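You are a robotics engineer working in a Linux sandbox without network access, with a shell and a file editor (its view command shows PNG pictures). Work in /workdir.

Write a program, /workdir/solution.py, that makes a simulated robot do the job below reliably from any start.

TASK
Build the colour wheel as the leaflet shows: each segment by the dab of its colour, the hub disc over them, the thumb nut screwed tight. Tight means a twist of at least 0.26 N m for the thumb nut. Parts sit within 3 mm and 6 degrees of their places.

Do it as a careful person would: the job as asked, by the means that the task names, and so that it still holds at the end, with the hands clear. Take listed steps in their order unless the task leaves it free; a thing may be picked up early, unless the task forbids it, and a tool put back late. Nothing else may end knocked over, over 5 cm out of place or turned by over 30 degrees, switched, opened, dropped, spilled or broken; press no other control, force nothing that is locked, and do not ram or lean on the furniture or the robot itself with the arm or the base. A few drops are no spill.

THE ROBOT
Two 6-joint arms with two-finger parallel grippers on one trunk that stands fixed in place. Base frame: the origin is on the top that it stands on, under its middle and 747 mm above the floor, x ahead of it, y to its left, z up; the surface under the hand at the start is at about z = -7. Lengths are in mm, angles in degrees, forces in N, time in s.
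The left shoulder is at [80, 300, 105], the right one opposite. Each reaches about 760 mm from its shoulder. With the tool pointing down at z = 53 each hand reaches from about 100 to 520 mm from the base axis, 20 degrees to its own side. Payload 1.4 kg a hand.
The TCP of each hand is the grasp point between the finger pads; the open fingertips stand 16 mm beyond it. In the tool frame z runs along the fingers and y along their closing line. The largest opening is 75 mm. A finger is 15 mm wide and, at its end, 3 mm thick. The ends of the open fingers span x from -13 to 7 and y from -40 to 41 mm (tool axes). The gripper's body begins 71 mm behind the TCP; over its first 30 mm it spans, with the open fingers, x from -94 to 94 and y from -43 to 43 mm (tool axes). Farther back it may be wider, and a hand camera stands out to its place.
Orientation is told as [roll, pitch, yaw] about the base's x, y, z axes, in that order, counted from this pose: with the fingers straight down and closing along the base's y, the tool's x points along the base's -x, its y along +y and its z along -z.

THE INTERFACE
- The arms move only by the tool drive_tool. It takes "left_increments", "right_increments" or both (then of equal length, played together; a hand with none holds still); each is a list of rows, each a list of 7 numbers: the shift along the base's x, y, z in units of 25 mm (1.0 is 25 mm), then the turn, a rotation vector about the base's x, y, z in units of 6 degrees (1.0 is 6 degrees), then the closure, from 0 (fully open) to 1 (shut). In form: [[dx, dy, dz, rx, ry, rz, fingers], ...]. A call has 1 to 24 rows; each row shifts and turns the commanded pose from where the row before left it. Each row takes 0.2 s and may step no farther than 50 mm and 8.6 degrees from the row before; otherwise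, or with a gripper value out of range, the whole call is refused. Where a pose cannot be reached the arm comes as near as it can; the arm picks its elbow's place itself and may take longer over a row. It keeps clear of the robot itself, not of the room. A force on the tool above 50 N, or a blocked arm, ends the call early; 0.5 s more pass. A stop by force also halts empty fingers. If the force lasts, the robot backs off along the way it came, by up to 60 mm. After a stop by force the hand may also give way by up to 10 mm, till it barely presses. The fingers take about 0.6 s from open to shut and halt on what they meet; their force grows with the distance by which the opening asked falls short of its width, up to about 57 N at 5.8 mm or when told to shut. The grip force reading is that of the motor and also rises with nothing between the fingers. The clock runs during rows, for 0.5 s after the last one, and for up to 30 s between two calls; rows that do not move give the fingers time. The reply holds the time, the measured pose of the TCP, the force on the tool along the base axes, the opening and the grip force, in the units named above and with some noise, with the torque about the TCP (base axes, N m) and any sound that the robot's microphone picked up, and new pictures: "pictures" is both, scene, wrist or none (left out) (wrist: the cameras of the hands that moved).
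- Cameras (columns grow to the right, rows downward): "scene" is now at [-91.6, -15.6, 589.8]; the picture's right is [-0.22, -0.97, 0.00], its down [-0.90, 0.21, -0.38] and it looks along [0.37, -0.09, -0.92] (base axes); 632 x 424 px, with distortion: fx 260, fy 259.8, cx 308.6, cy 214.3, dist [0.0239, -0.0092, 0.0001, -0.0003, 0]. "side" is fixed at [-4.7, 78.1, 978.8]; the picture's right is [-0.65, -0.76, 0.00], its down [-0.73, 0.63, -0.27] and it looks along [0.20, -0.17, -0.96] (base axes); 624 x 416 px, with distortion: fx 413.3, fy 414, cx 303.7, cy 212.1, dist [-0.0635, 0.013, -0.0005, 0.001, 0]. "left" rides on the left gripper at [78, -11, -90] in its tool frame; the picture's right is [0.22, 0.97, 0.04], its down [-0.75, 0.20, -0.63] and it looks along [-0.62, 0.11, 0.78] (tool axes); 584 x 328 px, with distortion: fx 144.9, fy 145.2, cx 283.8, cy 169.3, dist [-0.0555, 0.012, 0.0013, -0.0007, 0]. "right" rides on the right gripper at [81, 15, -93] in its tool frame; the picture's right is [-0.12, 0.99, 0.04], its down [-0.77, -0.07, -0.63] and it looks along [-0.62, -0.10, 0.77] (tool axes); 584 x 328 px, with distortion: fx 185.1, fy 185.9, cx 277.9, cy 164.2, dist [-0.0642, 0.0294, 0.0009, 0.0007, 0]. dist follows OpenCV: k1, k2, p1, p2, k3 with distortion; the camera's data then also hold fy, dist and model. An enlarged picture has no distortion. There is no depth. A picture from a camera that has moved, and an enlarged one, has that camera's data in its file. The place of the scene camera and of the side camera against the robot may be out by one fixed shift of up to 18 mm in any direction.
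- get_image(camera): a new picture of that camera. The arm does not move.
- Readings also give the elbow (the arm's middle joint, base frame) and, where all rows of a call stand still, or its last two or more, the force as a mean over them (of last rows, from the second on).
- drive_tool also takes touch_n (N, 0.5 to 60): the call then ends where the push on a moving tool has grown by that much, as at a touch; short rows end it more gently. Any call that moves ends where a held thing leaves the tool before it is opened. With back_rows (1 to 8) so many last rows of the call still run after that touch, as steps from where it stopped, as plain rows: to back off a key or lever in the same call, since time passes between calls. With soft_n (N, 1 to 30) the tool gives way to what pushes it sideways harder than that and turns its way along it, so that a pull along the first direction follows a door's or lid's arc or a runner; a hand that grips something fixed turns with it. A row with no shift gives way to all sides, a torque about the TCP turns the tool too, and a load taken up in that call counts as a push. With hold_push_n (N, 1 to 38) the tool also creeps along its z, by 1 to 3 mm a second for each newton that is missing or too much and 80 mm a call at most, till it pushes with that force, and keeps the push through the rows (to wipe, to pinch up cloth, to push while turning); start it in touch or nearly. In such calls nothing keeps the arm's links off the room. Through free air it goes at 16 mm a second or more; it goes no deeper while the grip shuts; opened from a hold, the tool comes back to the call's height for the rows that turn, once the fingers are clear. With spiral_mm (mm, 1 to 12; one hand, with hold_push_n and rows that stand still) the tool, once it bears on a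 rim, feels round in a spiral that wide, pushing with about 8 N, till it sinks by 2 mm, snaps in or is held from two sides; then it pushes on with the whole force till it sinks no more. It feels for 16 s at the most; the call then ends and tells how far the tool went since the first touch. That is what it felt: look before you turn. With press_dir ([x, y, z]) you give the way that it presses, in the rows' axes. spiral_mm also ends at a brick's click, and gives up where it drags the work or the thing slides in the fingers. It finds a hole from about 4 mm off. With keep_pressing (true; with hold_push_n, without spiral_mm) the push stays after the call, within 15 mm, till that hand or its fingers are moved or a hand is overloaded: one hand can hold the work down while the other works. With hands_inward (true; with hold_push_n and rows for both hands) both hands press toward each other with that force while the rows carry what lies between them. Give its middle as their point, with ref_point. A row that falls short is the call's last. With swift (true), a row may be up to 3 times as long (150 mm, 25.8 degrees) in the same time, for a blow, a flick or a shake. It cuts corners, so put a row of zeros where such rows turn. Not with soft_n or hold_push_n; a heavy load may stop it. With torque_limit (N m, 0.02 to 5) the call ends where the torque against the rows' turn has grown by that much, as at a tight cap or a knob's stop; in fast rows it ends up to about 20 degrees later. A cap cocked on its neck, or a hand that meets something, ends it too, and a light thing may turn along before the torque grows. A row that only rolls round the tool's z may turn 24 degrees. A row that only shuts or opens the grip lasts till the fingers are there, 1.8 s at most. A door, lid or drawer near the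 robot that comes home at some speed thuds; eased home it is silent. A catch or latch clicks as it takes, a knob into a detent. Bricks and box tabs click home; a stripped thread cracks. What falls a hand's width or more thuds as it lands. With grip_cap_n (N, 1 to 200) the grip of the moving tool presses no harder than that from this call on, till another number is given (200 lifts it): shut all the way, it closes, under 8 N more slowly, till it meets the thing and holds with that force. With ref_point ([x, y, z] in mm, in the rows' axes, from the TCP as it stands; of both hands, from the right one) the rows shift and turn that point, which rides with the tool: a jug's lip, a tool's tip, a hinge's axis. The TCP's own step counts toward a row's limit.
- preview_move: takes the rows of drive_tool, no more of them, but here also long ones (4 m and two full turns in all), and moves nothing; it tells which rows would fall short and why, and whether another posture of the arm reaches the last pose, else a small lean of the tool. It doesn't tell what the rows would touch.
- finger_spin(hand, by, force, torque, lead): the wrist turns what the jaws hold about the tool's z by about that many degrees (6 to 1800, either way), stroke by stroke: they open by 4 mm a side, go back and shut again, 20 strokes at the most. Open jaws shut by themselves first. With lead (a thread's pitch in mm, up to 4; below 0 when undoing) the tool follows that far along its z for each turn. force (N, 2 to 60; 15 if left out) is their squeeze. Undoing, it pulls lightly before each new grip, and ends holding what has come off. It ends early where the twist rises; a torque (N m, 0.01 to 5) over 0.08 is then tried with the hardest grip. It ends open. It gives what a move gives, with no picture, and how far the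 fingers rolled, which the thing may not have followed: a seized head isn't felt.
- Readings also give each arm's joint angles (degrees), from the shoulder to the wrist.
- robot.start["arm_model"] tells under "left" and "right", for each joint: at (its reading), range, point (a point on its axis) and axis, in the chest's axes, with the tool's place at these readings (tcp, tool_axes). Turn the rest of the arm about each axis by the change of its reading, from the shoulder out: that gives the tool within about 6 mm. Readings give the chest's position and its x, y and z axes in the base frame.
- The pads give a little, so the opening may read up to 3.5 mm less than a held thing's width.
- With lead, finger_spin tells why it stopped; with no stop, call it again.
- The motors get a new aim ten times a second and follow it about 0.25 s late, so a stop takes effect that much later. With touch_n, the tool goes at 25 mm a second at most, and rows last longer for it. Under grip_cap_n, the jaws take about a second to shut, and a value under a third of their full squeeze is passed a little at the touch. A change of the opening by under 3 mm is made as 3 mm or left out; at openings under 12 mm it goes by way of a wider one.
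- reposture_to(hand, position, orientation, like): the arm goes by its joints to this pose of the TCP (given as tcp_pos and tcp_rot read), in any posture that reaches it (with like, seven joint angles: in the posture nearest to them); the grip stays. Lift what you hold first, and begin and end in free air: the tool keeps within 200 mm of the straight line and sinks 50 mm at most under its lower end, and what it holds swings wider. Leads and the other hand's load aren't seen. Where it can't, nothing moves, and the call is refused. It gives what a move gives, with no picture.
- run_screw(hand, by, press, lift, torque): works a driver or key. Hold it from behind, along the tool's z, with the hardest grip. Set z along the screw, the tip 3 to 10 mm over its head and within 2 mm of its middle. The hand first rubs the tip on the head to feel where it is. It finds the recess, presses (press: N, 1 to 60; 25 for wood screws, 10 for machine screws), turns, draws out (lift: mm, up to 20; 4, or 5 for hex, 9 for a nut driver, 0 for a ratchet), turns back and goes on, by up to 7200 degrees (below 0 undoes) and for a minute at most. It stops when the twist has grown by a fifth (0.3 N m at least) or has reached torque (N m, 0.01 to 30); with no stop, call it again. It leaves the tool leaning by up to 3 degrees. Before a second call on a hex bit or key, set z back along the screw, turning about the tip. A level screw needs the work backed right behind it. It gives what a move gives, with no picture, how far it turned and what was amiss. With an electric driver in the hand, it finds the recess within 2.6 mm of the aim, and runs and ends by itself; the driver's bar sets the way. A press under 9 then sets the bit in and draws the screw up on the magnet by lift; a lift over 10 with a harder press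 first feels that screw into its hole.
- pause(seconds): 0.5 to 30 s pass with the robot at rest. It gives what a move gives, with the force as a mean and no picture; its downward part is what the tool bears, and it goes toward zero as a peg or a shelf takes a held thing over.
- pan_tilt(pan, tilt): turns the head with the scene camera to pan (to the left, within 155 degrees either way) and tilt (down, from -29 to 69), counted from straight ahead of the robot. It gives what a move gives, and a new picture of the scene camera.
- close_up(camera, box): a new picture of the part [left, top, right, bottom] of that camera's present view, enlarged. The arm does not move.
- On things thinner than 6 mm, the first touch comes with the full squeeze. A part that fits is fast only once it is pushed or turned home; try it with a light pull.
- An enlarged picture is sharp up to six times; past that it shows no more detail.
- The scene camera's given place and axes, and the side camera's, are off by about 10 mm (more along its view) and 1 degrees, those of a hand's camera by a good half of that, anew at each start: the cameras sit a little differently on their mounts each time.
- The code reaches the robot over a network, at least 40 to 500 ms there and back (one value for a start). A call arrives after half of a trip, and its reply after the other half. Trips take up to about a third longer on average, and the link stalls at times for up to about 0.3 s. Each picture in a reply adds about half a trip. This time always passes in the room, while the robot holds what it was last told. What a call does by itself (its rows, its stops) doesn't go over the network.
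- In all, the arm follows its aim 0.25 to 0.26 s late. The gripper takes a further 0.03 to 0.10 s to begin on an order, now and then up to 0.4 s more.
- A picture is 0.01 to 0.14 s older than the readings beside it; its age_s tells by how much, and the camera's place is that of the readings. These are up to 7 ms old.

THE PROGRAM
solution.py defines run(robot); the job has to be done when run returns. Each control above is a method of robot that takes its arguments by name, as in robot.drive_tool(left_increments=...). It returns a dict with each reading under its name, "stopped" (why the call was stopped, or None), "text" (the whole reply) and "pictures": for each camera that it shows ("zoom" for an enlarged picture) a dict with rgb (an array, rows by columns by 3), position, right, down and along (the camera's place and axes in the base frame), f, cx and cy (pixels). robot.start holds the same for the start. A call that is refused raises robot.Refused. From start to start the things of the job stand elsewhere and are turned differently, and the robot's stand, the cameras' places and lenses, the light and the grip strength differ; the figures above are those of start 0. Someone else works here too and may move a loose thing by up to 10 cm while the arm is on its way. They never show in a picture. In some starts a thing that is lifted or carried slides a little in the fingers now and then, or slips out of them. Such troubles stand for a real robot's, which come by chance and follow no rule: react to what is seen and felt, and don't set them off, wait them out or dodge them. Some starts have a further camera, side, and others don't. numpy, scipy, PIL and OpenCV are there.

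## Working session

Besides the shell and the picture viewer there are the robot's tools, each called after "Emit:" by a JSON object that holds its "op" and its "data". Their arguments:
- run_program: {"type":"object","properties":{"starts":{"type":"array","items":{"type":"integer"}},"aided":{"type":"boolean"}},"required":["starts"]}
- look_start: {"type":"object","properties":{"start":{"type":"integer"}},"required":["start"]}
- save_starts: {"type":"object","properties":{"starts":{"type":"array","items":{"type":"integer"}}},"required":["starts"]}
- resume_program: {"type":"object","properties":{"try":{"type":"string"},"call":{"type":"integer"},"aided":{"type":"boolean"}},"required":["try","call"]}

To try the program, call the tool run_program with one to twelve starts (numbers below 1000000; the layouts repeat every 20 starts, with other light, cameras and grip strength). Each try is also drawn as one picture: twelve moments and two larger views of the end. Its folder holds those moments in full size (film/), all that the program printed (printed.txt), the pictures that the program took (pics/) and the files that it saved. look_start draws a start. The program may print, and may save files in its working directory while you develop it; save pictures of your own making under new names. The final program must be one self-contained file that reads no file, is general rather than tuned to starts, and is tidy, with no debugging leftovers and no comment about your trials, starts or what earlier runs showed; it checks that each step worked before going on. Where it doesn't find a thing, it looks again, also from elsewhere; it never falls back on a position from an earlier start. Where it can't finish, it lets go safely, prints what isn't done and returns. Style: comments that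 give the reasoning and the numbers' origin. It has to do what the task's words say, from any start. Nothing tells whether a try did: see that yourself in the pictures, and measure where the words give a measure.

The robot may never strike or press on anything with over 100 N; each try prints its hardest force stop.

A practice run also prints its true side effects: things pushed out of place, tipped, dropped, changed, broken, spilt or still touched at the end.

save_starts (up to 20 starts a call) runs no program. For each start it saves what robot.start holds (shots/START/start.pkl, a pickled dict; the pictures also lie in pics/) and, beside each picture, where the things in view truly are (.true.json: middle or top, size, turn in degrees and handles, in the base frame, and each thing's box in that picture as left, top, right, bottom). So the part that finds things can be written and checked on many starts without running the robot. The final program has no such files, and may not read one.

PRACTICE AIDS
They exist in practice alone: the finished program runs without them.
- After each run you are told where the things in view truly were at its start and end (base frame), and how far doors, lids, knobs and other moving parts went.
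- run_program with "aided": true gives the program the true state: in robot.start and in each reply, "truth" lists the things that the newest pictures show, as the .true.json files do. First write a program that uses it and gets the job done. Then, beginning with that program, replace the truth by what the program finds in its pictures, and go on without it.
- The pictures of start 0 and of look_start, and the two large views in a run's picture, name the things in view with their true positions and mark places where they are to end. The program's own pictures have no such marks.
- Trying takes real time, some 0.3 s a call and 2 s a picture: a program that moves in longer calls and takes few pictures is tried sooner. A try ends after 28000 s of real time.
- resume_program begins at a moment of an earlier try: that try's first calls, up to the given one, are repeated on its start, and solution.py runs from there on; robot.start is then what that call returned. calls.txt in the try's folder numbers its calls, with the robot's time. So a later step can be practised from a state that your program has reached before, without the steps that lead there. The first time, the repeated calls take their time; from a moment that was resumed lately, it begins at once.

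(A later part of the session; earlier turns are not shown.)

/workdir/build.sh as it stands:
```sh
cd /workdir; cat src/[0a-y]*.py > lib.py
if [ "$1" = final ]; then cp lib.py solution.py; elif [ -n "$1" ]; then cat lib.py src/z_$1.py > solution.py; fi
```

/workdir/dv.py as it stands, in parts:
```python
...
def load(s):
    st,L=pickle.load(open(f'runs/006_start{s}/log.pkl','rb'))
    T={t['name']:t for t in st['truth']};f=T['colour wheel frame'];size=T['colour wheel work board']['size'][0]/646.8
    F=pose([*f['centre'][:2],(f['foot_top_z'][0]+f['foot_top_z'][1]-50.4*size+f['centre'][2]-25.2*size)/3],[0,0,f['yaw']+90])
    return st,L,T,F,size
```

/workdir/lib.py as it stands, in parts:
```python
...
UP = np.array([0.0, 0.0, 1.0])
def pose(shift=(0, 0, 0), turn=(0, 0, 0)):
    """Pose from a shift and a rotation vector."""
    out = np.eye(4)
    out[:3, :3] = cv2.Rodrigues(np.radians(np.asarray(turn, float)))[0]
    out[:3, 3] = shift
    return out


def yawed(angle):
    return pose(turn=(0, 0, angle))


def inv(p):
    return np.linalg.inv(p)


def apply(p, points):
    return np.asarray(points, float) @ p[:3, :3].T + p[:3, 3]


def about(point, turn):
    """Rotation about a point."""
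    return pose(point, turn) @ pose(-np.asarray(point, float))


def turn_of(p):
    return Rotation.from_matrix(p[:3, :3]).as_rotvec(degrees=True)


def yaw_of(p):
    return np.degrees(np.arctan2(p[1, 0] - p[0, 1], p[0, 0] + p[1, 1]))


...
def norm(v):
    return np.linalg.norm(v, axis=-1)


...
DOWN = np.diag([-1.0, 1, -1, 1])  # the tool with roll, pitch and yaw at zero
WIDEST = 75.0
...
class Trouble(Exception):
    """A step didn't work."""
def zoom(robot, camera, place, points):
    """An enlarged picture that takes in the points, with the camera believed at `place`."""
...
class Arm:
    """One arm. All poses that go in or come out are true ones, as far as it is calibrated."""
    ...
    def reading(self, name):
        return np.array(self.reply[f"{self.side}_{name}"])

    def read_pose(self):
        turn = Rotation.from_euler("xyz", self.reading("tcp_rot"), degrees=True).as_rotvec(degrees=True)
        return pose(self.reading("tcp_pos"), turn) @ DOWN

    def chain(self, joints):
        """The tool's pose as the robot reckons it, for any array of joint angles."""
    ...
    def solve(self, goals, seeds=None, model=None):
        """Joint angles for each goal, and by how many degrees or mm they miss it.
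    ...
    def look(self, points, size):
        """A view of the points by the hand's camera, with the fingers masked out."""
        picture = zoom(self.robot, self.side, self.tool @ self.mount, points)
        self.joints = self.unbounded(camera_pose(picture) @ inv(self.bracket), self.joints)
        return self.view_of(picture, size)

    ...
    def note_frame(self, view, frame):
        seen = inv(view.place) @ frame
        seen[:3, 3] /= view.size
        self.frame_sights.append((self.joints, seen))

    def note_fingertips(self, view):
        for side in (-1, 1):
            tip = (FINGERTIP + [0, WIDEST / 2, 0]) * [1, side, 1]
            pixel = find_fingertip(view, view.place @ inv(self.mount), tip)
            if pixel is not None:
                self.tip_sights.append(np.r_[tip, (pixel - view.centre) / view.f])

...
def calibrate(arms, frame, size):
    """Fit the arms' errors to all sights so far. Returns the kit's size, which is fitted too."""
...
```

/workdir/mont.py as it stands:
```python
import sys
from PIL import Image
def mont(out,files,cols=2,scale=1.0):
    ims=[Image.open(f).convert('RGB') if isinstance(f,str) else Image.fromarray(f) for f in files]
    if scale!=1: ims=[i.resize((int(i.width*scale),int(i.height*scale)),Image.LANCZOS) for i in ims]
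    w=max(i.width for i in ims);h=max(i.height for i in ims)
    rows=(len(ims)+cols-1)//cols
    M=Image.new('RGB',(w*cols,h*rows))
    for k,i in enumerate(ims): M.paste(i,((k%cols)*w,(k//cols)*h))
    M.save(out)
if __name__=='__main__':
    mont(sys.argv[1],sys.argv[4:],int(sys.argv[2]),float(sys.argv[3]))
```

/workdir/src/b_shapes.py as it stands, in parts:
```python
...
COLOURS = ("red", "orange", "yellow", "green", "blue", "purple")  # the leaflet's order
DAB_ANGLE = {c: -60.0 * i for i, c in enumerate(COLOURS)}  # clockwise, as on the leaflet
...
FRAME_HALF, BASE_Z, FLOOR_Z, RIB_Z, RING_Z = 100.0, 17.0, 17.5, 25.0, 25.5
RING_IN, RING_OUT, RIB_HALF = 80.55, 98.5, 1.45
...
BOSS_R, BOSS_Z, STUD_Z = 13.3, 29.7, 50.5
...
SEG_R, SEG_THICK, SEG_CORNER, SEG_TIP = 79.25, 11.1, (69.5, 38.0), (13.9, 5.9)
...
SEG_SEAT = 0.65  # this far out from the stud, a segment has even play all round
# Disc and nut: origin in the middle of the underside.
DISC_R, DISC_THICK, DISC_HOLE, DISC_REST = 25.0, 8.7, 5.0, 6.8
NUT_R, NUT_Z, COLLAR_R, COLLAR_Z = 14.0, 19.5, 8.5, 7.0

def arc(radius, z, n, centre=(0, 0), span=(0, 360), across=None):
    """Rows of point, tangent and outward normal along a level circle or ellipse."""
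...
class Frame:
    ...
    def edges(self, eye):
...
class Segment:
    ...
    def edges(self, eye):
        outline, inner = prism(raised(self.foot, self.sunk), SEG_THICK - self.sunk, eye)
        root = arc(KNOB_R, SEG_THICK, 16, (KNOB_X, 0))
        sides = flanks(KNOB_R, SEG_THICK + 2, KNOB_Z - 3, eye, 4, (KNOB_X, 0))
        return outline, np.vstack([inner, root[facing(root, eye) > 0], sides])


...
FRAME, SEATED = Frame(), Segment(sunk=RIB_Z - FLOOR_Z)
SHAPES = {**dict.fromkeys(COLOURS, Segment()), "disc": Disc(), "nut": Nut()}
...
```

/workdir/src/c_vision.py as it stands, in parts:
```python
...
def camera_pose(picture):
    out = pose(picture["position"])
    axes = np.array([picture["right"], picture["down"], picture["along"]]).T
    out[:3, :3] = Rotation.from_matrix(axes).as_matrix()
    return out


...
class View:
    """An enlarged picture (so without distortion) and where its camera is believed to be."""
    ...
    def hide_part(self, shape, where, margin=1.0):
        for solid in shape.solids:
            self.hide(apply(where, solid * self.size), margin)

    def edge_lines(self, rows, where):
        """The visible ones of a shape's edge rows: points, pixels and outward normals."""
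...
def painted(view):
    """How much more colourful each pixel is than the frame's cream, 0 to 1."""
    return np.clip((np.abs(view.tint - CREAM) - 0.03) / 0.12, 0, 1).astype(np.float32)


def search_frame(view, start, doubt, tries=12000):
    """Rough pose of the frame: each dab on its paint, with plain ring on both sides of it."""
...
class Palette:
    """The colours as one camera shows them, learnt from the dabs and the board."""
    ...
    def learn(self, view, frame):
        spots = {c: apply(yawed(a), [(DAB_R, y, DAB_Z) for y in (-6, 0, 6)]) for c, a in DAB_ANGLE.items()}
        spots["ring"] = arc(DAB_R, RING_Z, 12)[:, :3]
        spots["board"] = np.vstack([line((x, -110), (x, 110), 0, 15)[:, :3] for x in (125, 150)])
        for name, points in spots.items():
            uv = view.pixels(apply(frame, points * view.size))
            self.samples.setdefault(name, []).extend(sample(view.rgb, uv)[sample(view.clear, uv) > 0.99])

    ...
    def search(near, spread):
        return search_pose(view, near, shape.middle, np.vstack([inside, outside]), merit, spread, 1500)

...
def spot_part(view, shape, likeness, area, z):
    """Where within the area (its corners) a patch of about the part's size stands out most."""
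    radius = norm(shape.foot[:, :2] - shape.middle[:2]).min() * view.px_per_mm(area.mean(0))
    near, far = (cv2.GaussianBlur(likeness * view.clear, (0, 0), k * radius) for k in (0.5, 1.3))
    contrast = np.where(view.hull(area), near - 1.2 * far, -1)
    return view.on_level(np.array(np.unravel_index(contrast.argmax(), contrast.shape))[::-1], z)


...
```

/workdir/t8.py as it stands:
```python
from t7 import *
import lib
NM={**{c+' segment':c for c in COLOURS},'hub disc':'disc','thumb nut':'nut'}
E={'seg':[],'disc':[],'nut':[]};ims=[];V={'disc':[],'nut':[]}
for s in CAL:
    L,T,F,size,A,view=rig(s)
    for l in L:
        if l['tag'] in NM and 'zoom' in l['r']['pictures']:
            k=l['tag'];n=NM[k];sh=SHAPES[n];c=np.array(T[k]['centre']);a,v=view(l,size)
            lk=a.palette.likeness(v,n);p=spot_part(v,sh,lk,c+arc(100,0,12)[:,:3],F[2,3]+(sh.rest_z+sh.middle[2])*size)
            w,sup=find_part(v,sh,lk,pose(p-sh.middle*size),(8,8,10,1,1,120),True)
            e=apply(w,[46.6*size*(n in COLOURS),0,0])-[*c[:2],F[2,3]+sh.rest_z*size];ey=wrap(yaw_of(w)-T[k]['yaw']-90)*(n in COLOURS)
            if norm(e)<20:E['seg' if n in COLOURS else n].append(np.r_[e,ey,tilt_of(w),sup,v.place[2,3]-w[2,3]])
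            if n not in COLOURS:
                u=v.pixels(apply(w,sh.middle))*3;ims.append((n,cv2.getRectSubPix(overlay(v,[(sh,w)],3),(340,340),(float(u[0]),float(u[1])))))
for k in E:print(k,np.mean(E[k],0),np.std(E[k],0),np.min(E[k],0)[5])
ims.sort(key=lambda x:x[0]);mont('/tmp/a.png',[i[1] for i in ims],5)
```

View /tmp/a.png

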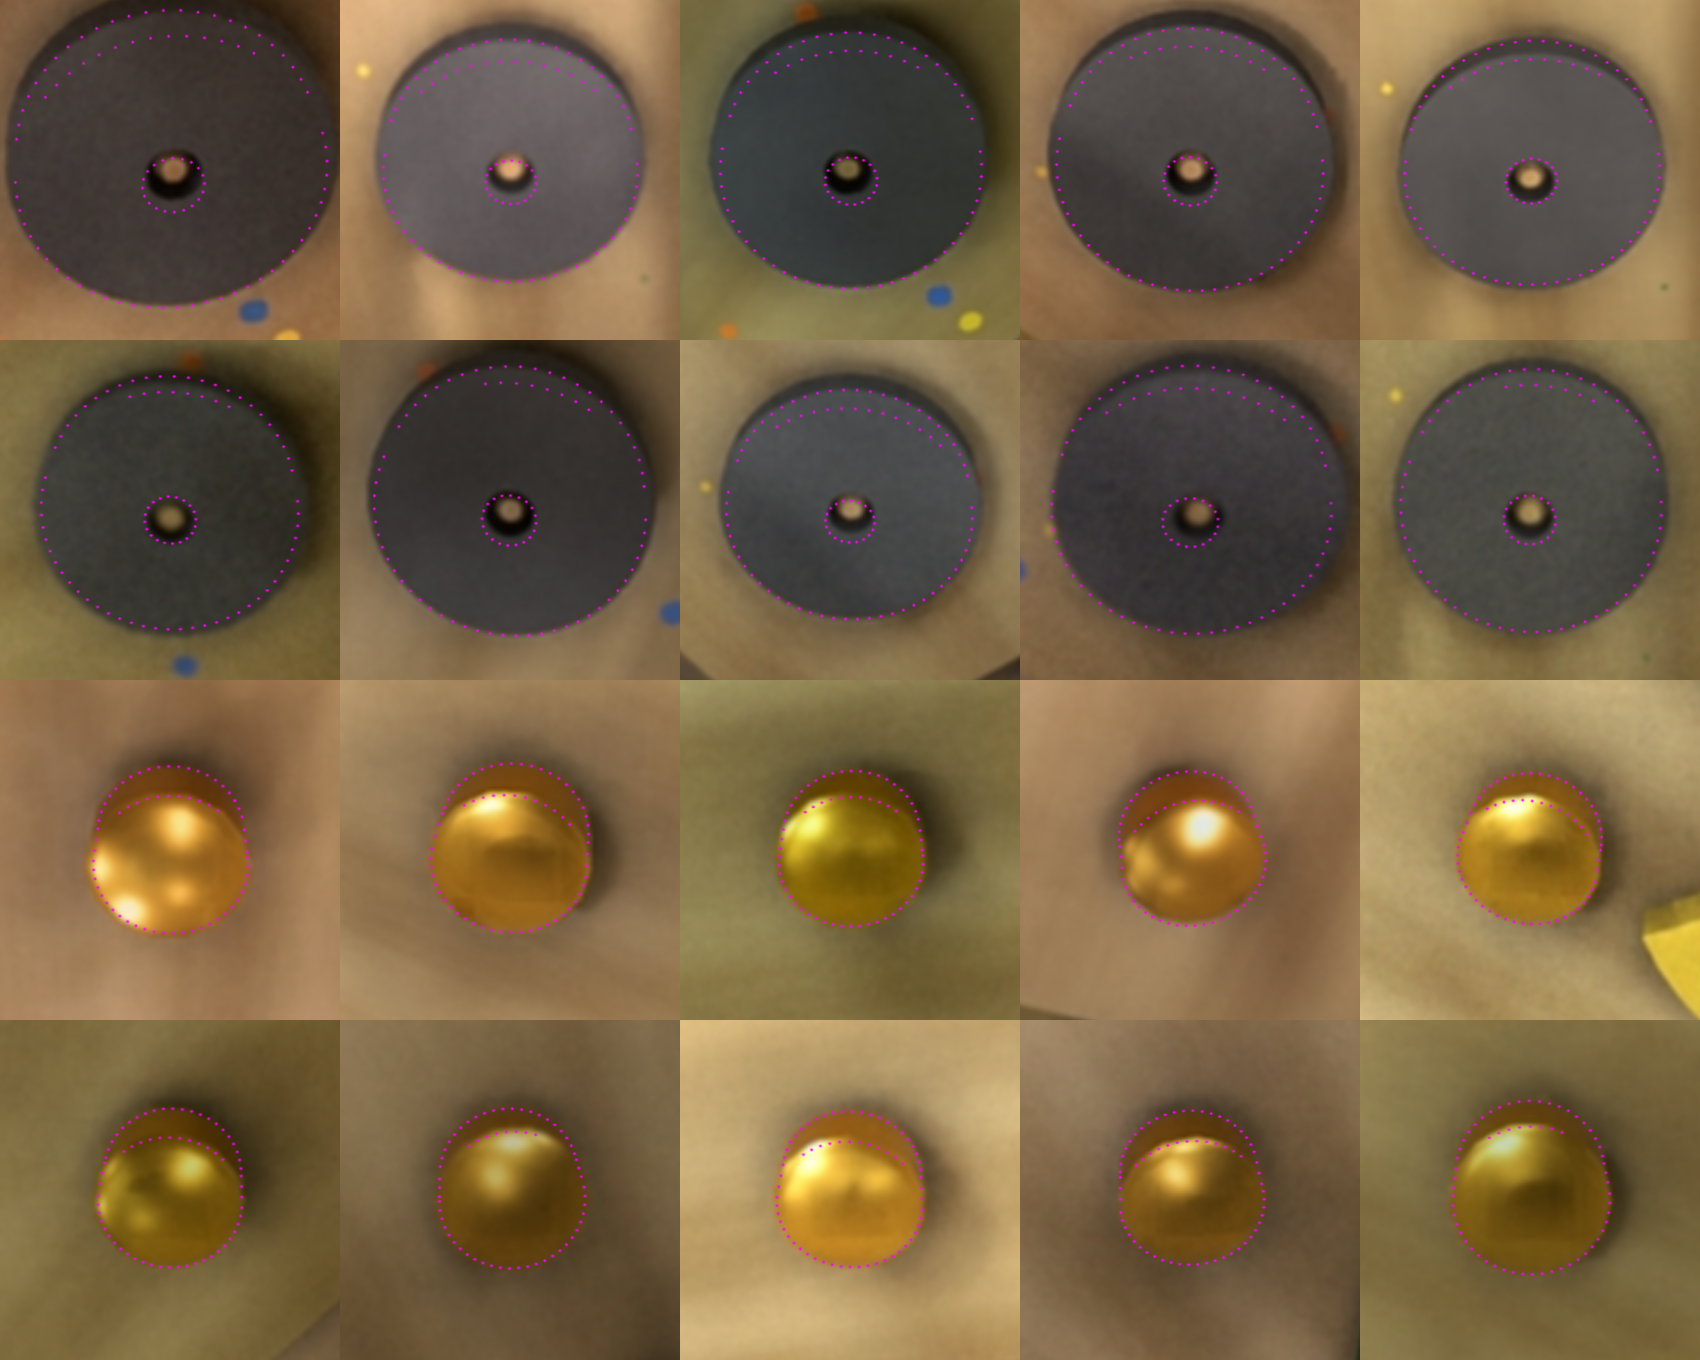

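```bash
cd /workdir && sed -i 's/DISC_REST = 25.0, 8.7, 5.0, 6.8/DISC_REST = 26.3, 8.7, 4.7, 6.8/; s/COLLAR_Z = 14.0, 19.5/COLLAR_Z = 13.8, 19.5/' src/b_shapes.py && cat > src/e_job.py <<'EOF'
# ---------------------------------------------------------------- the job

CARRY_Z = STUD_Z + 12  # a part's underside travels this high: just over the stud and the knobs
PAD = np.array([-1.0, 0, 8])  # the middle of the pads' last 16 mm, in tool axes
BOARD = np.array([(x, y, 0) for x in (-117, 176) for y in (-323, 323)])  # corners, frame's axes


def lifted(p, dz):
    return pose(dz * UP) @ p


def strain(arm, tools):
    """A cost for each tool pose: high out of reach, and rising near the wrist's stops."""
    joints, miss = arm.solve(tools)
    room = np.minimum(joints - arm.low, arm.high - joints)
    return 30 * miss + (np.maximum(0, [0, 0, 4, 4, 0, 12] - room) * [0, 0, 1, 3, 0, 1]).sum(1)


class Job:
    def __init__(self, robot):
        self.robot = robot
        self.arms = [Arm(robot, side) for side in ("left", "right")]
        self.palette = Palette()  # the scene camera's
        self.size, self.frame, self.head_sight = 0.985, None, None
        self.placed = []

    # ---- places

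    def at(self, points):
        """Points of the frame's model, in the base frame."""
        return apply(self.frame, np.asarray(points) * self.size)

    def seat(self, name, frame=None):
        frame = self.frame if frame is None else frame
        if name in COLOURS:
            return frame @ yawed(DAB_ANGLE[name]) @ pose(np.array([SEG_SEAT, 0, FLOOR_Z]) * self.size)
        return frame @ pose((BOSS_Z + (name == "nut") * DISC_THICK) * self.size * UP)

    def carried(self, where):
        """A part's pose, levelled and at carrying height."""
        return pose((*where[:2, 3], max(self.at(CARRY_Z * UP)[2], where[2, 3] + 12)), yaw_of(where) * UP)

    def park(self, arm):
        """High up by its own shoulder, a hand hides nothing and is in nobody's way."""
        spot = pose((230, 1.1 * arm.foot[1], 235), (0, -10, 0)) @ DOWN
        if norm(arm.tool[:3, 3] - spot[:3, 3]) > 50:
            arm.move(lifted(arm.tool, max(0, 150 - arm.tool[2, 3])), spot, pace=40, rest=0)

    # ---- looking from the head

    def head_view(self, points):
        seen = self.head_sight.copy()
        seen[:3, 3] *= self.size
        place = self.frame @ inv(seen)
        return View(zoom(self.robot, "scene", place, points), place, self.size)

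    def find_frame(self):
        """Look for the frame on the table before the robot, then to either side."""
        for pan in (0, 30, -30):
            place = camera_pose(self.robot.pan_tilt(pan=pan, tilt=60)["pictures"]["scene"])
            guess = yawed(pan) @ pose((290, 0, 15))  # within both arms' reach, on a board
            view = View(zoom(self.robot, "scene", place, apply(guess, arc(220, 0, 12)[:, :3])), place, self.size)
            guess = search_frame(view, guess, (60, 90, 6, 0.5, 0.5, 60), 30000)
            view = View(zoom(self.robot, "scene", place, apply(guess, arc(165, 0, 12)[:, :3])), place, self.size)
            guess = search_frame(view, guess, (5, 5, 10, 1, 1, 3))
            seen, support = fit_pose(view, FRAME, guess, painted(view), 5, (30, 30, 30, 5, 5, 10))
            if support > 0.6:
                self.frame = pose(seen[:3, 3], yaw_of(seen) * UP)
                self.head_sight = inv(place) @ seen
                self.head_sight[:3, 3] /= self.size
                self.palette.learn(view, seen)
                return
        raise Trouble("the frame of the colour wheel is not in sight")

    def hide_placed(self, view, frame=None):
        for name in self.placed:
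            view.hide_part(SHAPES[name], self.seat(name, frame))

    def search_view(self, view, palette, name, area, z_doubt):
        """A loose part within the area: lying on the board, or else askew on something."""
        shape, likeness = SHAPES[name], palette.likeness(view, name)
        best = None, 0.0
        for height, doubt in ((shape.rest_z, (8, 8, z_doubt, 1, 1, 120)), (20, (8, 8, 12, 12, 12, 120))):
            z = self.at((height + shape.middle[2]) * UP)[2]
            guess = pose(spot_part(view, shape, likeness, area, z) - shape.middle * self.size)
            best = max(best, find_part(view, shape, likeness, guess, doubt, True), key=lambda f: f[1])
            if best[1] > 0.75:
                break
        return best

    def survey(self, name):
        """Where the scene camera sees a loose part."""
        found = []
        for side in (1, -1):
            half = self.at(BOARD * [1, 0.6, 0] + [0, side * 130, 10])
            view = self.head_view(half)
            if name == "nut":
                self.hide_placed(view)
            found.append(self.search_view(view, self.palette, name, half, 1.5))
        where, support = max(found, key=lambda f: f[1])
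        if support < 0.45:
            raise Trouble(f"the {name} is not in sight")
        return where

    def offset_from_seat(self, name):
        """How far the worst point of a part's rim is from its place, by the scene camera."""
        shape, seat = SEATED if name in COLOURS else SHAPES[name], self.seat(name)
        view = self.head_view(self.at(arc(RING_OUT, RING_Z, 12)[:, :3]))
        where, support = find_part(view, shape, self.palette.likeness(view, name), seat, (1.5, 1.5, 1.5, 3, 3, 2))
        rim = shape.foot[:, :3] * self.size
        return norm(apply(where, rim) - apply(seat, rim)).max() if support > 0.5 else np.inf

    # ---- calibration

    def calibrate_arm(self, arm):
        """Look at the frame from all round, which shows where camera and fingers truly are."""
        out = self.frame[:2, 3] - arm.foot[:2]
        bearing = np.degrees(np.arctan2(out[1], out[0]))
        # Turn of the wrist, shift toward the camera and sideways, height, and lean both ways.
        for twist, back, aside, height, lean in ((0, 35, 0, 130, (0, -12)), (50, 30, -20, 100, (-10, -5)),
                                                 (100, 30, 25, 120, (0, 8)), (-45, 50, 20, 125, (10, -5)),
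                                                 (-100, 20, 20, 90, (5, 0)), (0, 65, 0, 85, (0, 0))):
            arm.move(pose(self.frame[:3, 3], (bearing + twist) * UP) @ pose((-back, aside, height), (*lean, 0)) @ DOWN,
                     opening=WIDEST)
            view = arm.look(self.at(arc(120, RING_Z, 12)[:, :3]), self.size)
            guess = search_frame(view, self.frame, (20, 20, 10, 4, 4, 3))
            seen, support = fit_pose(view, FRAME, guess, painted(view), 5, (30, 30, 30, 10, 10, 10))
            if support > 0.7:
                arm.note_frame(view, seen)
                arm.note_fingertips(view)
                arm.palette.learn(view, seen)
                self.size = calibrate(self.arms, self.frame, self.size)
        if len(arm.frame_sights) < 4 or len(arm.tip_sights) < 4:
            raise Trouble(f"the {arm.side} hand's camera doesn't make out the frame")

    # ---- taking a part

    def settle(self, arm, goal, within=0.6, tries=6):
        """Work the tool to a goal against the joints' friction, in small corrections."""
        for _ in range(tries):
            off = inv(arm.tool) @ goal
            if norm(off[:3, 3]) < within and norm(turn_of(off)) < 1.2 * within:
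                return
            arm.move(arm.tool @ pose(0.7 * off[:3, 3], 0.7 * turn_of(off)), rest=0)

    def plan_grip(self, arm, name, where):
        """The tool's pose on the part that suits both taking and placing it, and its cost.

        The hand may lean about its closing line only, so that the pads stay flat on the part."""
        shape, plans = SHAPES[name], []
        seat = self.seat(name) if name in COLOURS else self.frame @ pose(STUD_Z * self.size * UP)
        for lean in (0, -6, 6, -12, 12, -18, -24):
            clear = PAD[2] + 7 * abs(np.sin(np.radians(lean)))  # a leaning fingertip's corner dips
            grips = np.array([pose(shape.handle * self.size + clear * UP, yaw * UP) @ pose(turn=(0, lean, 0))
                              @ DOWN @ pose(-PAD) for yaw in range(0, 360, 6)])
            take = strain(arm, where @ grips) + 0.3 * strain(arm, self.carried(where) @ grips)
            put = strain(arm, lifted(seat, 12) @ grips) + 0.05 * strain(arm, self.carried(seat) @ grips)
            twist = np.abs(arm.solve(where @ grips)[0][:, 5])
            cost = take + (put if name in COLOURS else put.min()) + abs(lean) + twist / 100
            plans.append((grips[cost.argmin()], cost.min()))
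        return min(plans, key=lambda plan: plan[1])

    def around(self, name, where, margin):
        shape = SHAPES[name]
        return apply(where, (shape.foot[:, :3] + margin * shape.foot[:, 6:]) * self.size)

    def check_hold(self, arm, name):
        if abs(arm.reading("opening") - SHAPES[name].width * self.size + 1.5) > 4.5:
            raise Trouble(f"the {name} is not between the fingers")

    def pick(self, arm, name, where):
        """Take the part. Returns its pose in the tool's axes."""
        shape = SHAPES[name]
        wide = min(WIDEST, shape.width + 20)
        for _ in range(4):
            grip = self.plan_grip(arm, name, where)[0]
            hover = lifted(where @ grip, 60)
            arm.move(*[lifted(hover, 60)] * int(arm.tool[2, 3] > hover[2, 3] + 60), hover, opening=wide)
            view = arm.look(self.around(name, where, 35), self.size)
            expected = where
            where, support = self.search_view(view, arm.palette, name, self.around(name, where, 30), 6)
            if support < 0.5:
                raise Trouble(f"the {name} is no longer where it was")
            if name not in COLOURS:
                where = where @ yawed(yaw_of(inv(where) @ expected))
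            if norm(self.around(name, where, 0) - self.around(name, expected, 0)).max() < 14:
                break
        arm.move(lifted(where @ grip, 26), lifted(where @ grip, 6), pace=12)
        view = arm.look(self.around(name, where, 12), self.size)
        seen, support = find_part(view, shape, arm.palette.likeness(view, name), where, (3, 3, 3, 1, 1, 2))
        if support < 0.5 or norm(apply(seen, shape.handle) - apply(where, shape.handle)) > 8:
            raise Trouble(f"the {name} is no longer where it was")
        self.settle(arm, seen @ grip, 0.9, 4)
        held = inv(arm.tool) @ seen
        arm.move(opening=0, rest=2, grip_cap_n=GRIP)
        self.check_hold(arm, name)
        arm.move(lifted(arm.tool, 15), self.carried(seen) @ inv(held), pace=12)
        self.check_hold(arm, name)
        return held

    # ---- placing a part

    def sight_held(self, arm, name, held):
        """One picture gives both the part's pose in the hand and the frame's from here."""
        self.check_hold(arm, name)
        shape = SHAPES[name]
        near = apply(arm.tool, arc(85, 45, 12)[:, :3])
        view = arm.look(near, self.size)
        where, support = find_part(view, shape, arm.palette.likeness(view, name), arm.tool @ held, (3, 3, 3, 4, 4, 4))
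        if support < 0.4:
            raise Trouble(f"the {name} is not to be made out in the hand")
        view.hide_part(shape, where)
        self.hide_placed(view)
        frame, support = fit_pose(view, FRAME, self.frame, painted(view), 3, (1.5, 1.5, 1.5, 0.4, 0.4, 0.5))
        return inv(arm.tool) @ where, frame if support > 0.5 else self.frame

    def place_segment(self, arm, name, held):
        """Dip the narrow end between the ribs, slide it in till they hold it, and lay it down.

        The pocket leaves 0.6 mm of play, less than the arm can aim; 6 mm out it leaves 3.6."""
        def tool(seat, out, up, dip):
            return seat @ pose((out, 0, up)) @ about((SEG_R * self.size, 0, 0), (0, -dip, 0)) @ inv(held)

        seat = self.seat(name)
        rim = (RING_Z - FLOOR_Z) * self.size
        arm.move(self.carried(seat @ pose((6, 0, 0))) @ inv(held), pace=22)
        for _ in range(4):
            held, frame = self.sight_held(arm, name, held)
            arm.move(tool(self.seat(name, frame), 6, rim + 13, 6), pace=10)
            held, frame = self.sight_held(arm, name, held)
            seat = self.seat(name, frame)
            self.settle(arm, tool(seat, 6, rim + 10, 6), 1.0, 3)
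            arm.move(tool(seat, 6, rim, 6), tool(seat, -2, rim, 6), tool(seat, -2, 2, 1), tool(seat, -0.5, -2, 0), pace=2)
            held, frame = self.sight_held(arm, name, held)
            seat = self.seat(name, frame)
            if apply(inv(seat) @ arm.tool @ held, SEATED.foot[:, :3] * self.size)[:, 2].max() < 4:
                break
            arm.move(lifted(arm.tool, 28), pace=10)
        self.release(arm, name)

    def release(self, arm, name):
        arm.move(opening=SHAPES[name].width + 14, rest=2)
        arm.move(lifted(arm.tool, 45), pace=12, rest=0)

    def fit_part(self, name):
        where = self.survey(name)
        arm = min(self.arms, key=lambda a: self.plan_grip(a, name, where)[1] + norm(where[:2, 3] - a.foot[:2]) / 10)
        held = self.pick(arm, name, where)
        self.place_segment(arm, name, held)
        self.park(arm)
        print(name, self.offset_from_seat(name))
        self.placed.append(name)

    def build(self):
        for arm in self.arms:
            self.park(arm)
        self.find_frame()
        for arm in self.arms:
            self.calibrate_arm(arm)
            self.park(arm)
        for name in COLOURS:
            self.fit_part(name)


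GRIP = 25


def run(robot):
    Job(robot).build()
EOF
cat > src/z_dev.py <<'EOF'


# ======== development only ========
import pickle, traceback, os
np.set_printoptions(precision=1, suppress=True, linewidth=220)
_run = run
LOG, N, JOB = [], [0], [None]
OUT = open('trace.txt', 'w')
def say(*a): print(f'[{N[0]}]', *a, file=OUT, flush=True)
def p6(p): return f'{p[:3,3]}{turn_of(p)}'
class Spy:
    def __init__(s, r): s._r = r; s.start = r.start; s.Refused = r.Refused
    def __getattr__(s, k):
        def f(**kw):
            r = getattr(s._r, k)(**kw); N[0] += 1; LOG.append((k, kw, r))
            odd = [l for l in r['text'].split('\n') if not l.startswith(('left_', 'right_', 'clock', 'chest', 'head', 'left joints allow', 'right joints allow'))]
            if k not in ('close_up',) and odd: say('NOTE', k, odd)
            return r
        return f
def _overlay(view, shape, where, text):
    im = np.clip(view.rgb, 0, 255).astype(np.uint8).copy()
    e = cv2.morphologyEx((view.clear > .5).astype(np.uint8), cv2.MORPH_GRADIENT, np.ones((2, 2))) > 0; im[e] = (0, 255, 255)
    rows = np.vstack(shape.edges(apply(inv(where), view.place[:3, 3]) / view.size))
    for u in view.edge_lines(rows, where)[1]: cv2.circle(im, tuple(np.round(u * 16).astype(int).tolist()), 12, (255, 0, 255), -1, cv2.LINE_AA, 4)
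    cv2.putText(im, text, (3, 14), 0, .5, (0, 0, 0), 3); cv2.putText(im, text, (3, 14), 0, .5, (255, 255, 255), 1)
    OV.append((N[0], text, cv2.imencode('.jpg', im[..., ::-1], [1, 92])[1]))
OV = []
_fp, _fit = find_part, fit_pose
def rel(w): return p6(inv(JOB[0].frame) @ w) if JOB[0] and JOB[0].frame is not None else p6(w)
def find_part(view, shape, likeness, start, *a, **k):
    w, s = _fp(view, shape, likeness, start, *a, **k)
    say('  part', type(shape).__name__, f'{s:.2f}', rel(w), 'from start', apply(w, shape.middle) - apply(start, shape.middle), turn_of(inv(start) @ w))
    _overlay(view, shape, w, f'{N[0]} {type(shape).__name__} {s:.2f}'); return w, s
def fit_pose(view, shape, *a, **k):
    w, s = _fit(view, shape, *a, **k)
    if shape is FRAME: say('  frame', f'{s:.2f}', rel(w)); _overlay(view, shape, w, f'{N[0]} Frame {s:.2f}')
    return w, s
_move = Arm.move
def move(a, *g, **k):
    r = _move(a, *g, **k)
    e = (a.tool[:3, 3] - g[-1][:3, 3], turn_of(a.tool @ inv(g[-1]))) if g else ()
    say('   move', a.side[0], len(g), *e, 'F', a.reading('force'), 'T', (a.reading('wrist_torque') * 100).round().astype(int), 'op', a.reading('opening'), a.reading('grip_force'), 'q46', a.joints[[3, 5]].round(), r or '')
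    return r
Arm.move = move
def _trace(name):
    f = getattr(Job, name)
    def g(s, *a, **k):
        JOB[0] = s; say(name, *[x for x in a if isinstance(x, str)], *[x.side for x in a if isinstance(x, Arm)])
        try: r = f(s, *a, **k)
        except Trouble as e: say('TROUBLE in', name, e); raise
        if isinstance(r, (float, bool, np.floating, np.bool_)): say(name, '->', r)
        return r
    setattr(Job, name, g)
for _n in dir(Job):
    if not _n.startswith('_') and _n not in 'at seat carried head_view hide_placed around check_hold plan_grip search_view settle sight_held build'.split(): _trace(_n)
def run(robot):
    try: _run(Spy(robot))
    except Exception: traceback.print_exc(file=OUT); print(traceback.format_exc()[-400:])
    OUT.flush()
    pickle.dump((robot.start, LOG), open('log.pkl', 'wb')); pickle.dump(OV, open('ov.pkl', 'wb'))
EOF
cat > ov.py <<'EOF'
import pickle,sys,cv2,re
from mont import mont
# ov.py run lo hi [regex] [cols] [scale]
a=sys.argv;O=pickle.load(open(f'runs/{a[1]}/ov.pkl','rb'))
ims=[cv2.imdecode(j,1)[...,::-1].copy() for n,t,j in O if int(a[2])<=n<=int(a[3]) and re.search(a[4] if len(a)>4 else '',t)]
mont('/tmp/a.png',ims[:24],int(a[5]) if len(a)>5 else 3,float(a[6]) if len(a)>6 else .8)
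EOF
sh build.sh dev; python3 t8.py; python3 - <<'EOF'
from dv import *
import types,time
st,L,T,F,size=load(4);j=Job(types.SimpleNamespace(start=st));j.frame=F
for a in j.arms:
    print(a.solve([pose((230, 1.1 * a.foot[1], 235), (0, -10, 0)) @ DOWN]), a.chain(a.at)-a.read_pose())
t=time.time();print(j.plan_grip(j.arms[0],'yellow',pose((300,200,15),(0,0,40))),time.time()-t)
EOF
```

```text
seg [ -0.19  -0.68  -0.13   0.05   0.57   0.98 166.84] [2.37 2.4  2.05 0.49 0.27 0.04 6.83] 0.8243243243243243
disc [  0.24   1.3   -0.39   0.     0.55   0.96 162.74] [2.57 1.29 1.4  0.   0.17 0.05 7.65] 0.85
nut [  0.57  -2.16  -2.79   0.     0.4    0.89 171.16] [2.53 1.64 1.7  0.   0.17 0.15 7.25] 0.48148148148148145
(array([[ -8.85, -26.1 ,  98.73,  84.5 ,  88.97,  -8.43]]), array([12.97])) [[ 0.   0.  -0.  -0.3]
 [ 0.  -0.  -0.  -0. ]
 [ 0.  -0.   0.   0.2]
 [ 0.   0.   0.   0. ]]
(array([[ -8.85, -26.08,  98.72,  84.5 ,  88.96,  -8.43]]), array([12.96])) [[ 0.  -0.  -0.   0.1]
 [-0.   0.  -0.   0.2]
 [ 0.  -0.   0.   0. ]
 [ 0.   0.   0.   0. ]]
(array([[-0.74,  0.67,  0.  , 52.64],
       [ 0.67,  0.74,  0.  ,  0.67],
       [ 0.  ,  0.  , -1.  , 29.4 ],
       [ 0.  ,  0.  ,  0.  ,  1.  ]]), np.float64(8.022361778199908)) 0.21102619171142578
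```

```bash
cd /workdir && sed -i 's/spot = pose((230, 1.1 \* arm.foot\[1\], 235), (0, -10, 0))/spot = pose((240, 1.15 * arm.foot[1], 230), (0, -20, 0))/' src/e_job.py && sh build.sh dev
```

```text
(no output)
```

Emit:
{"op": "run_program", "data": {"starts": [0], "aided": true}}

```text
start 0: the program ran to its end; ended at 314 s after 217 calls; force stops 0; side effects: none; picture: runs/007_start0/film.png
truly, at the start (base frame, mm): red segment middle [231.0, 219.0, 28.0], turned -137.0 degrees; orange segment middle [205.0, -246.0, 28.0], turned 78.0 degrees; yellow segment middle [295.0, 146.0, 28.0], turned -172.0 degrees; green segment middle [192.0, 118.0, 28.0], turned 90.0 degrees; blue segment middle [240.0, -341.0, 28.0], turned 9.0 degrees; purple segment middle [335.0, -204.0, 28.0], turned 84.0 degrees; hub disc middle [332.0, 210.0, 24.0], turned -104.0 degrees; thumb nut middle [373.0, -279.0, 23.0], turned 117.0 degrees; colour wheel leaflet middle [549.0, -89.0, 116.0], turned -82.0 degrees; colour wheel work board middle [267.0, -52.0, 10.0], turned -86.0 degrees; colour wheel frame middle [238.0, -54.0, 38.0], turned -86.0 degrees; round wax brush middle [37.0, -496.0, 72.0], turned 108.0 degrees
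truly, at the end (base frame, mm): red segment middle [284.0, -51.0, 45.0], turned -86.0 degrees; orange segment middle [264.0, -93.0, 45.0], turned -145.0 degrees; yellow segment middle [218.0, -95.0, 45.0], turned 154.0 degrees; green segment middle [192.0, -57.0, 45.0], turned 94.0 degrees; blue segment middle [213.0, -16.0, 45.0], turned 34.0 degrees; purple segment middle [258.0, -13.0, 45.0], turned -26.0 degrees; hub disc middle [332.0, 210.0, 24.0], turned -104.0 degrees; thumb nut middle [373.0, -279.0, 23.0], turned 117.0 degrees; round wax brush middle [37.0, -496.0, 72.0], turned 108.0 degrees; colour wheel frame middle [238.0, -54.0, 38.0], turned -86.0 degrees; colour wheel work board middle [267.0, -52.0, 10.0], turned -86.0 degrees; colour wheel leaflet middle [549.0, -89.0, 116.0], turned -82.0 degrees
red 1.7184309797726065
orange 2.038675059942369
yellow 2.225180371058974
green 0.6960026869921231
blue 2.44615183564957
purple 3.2216702415090084
```

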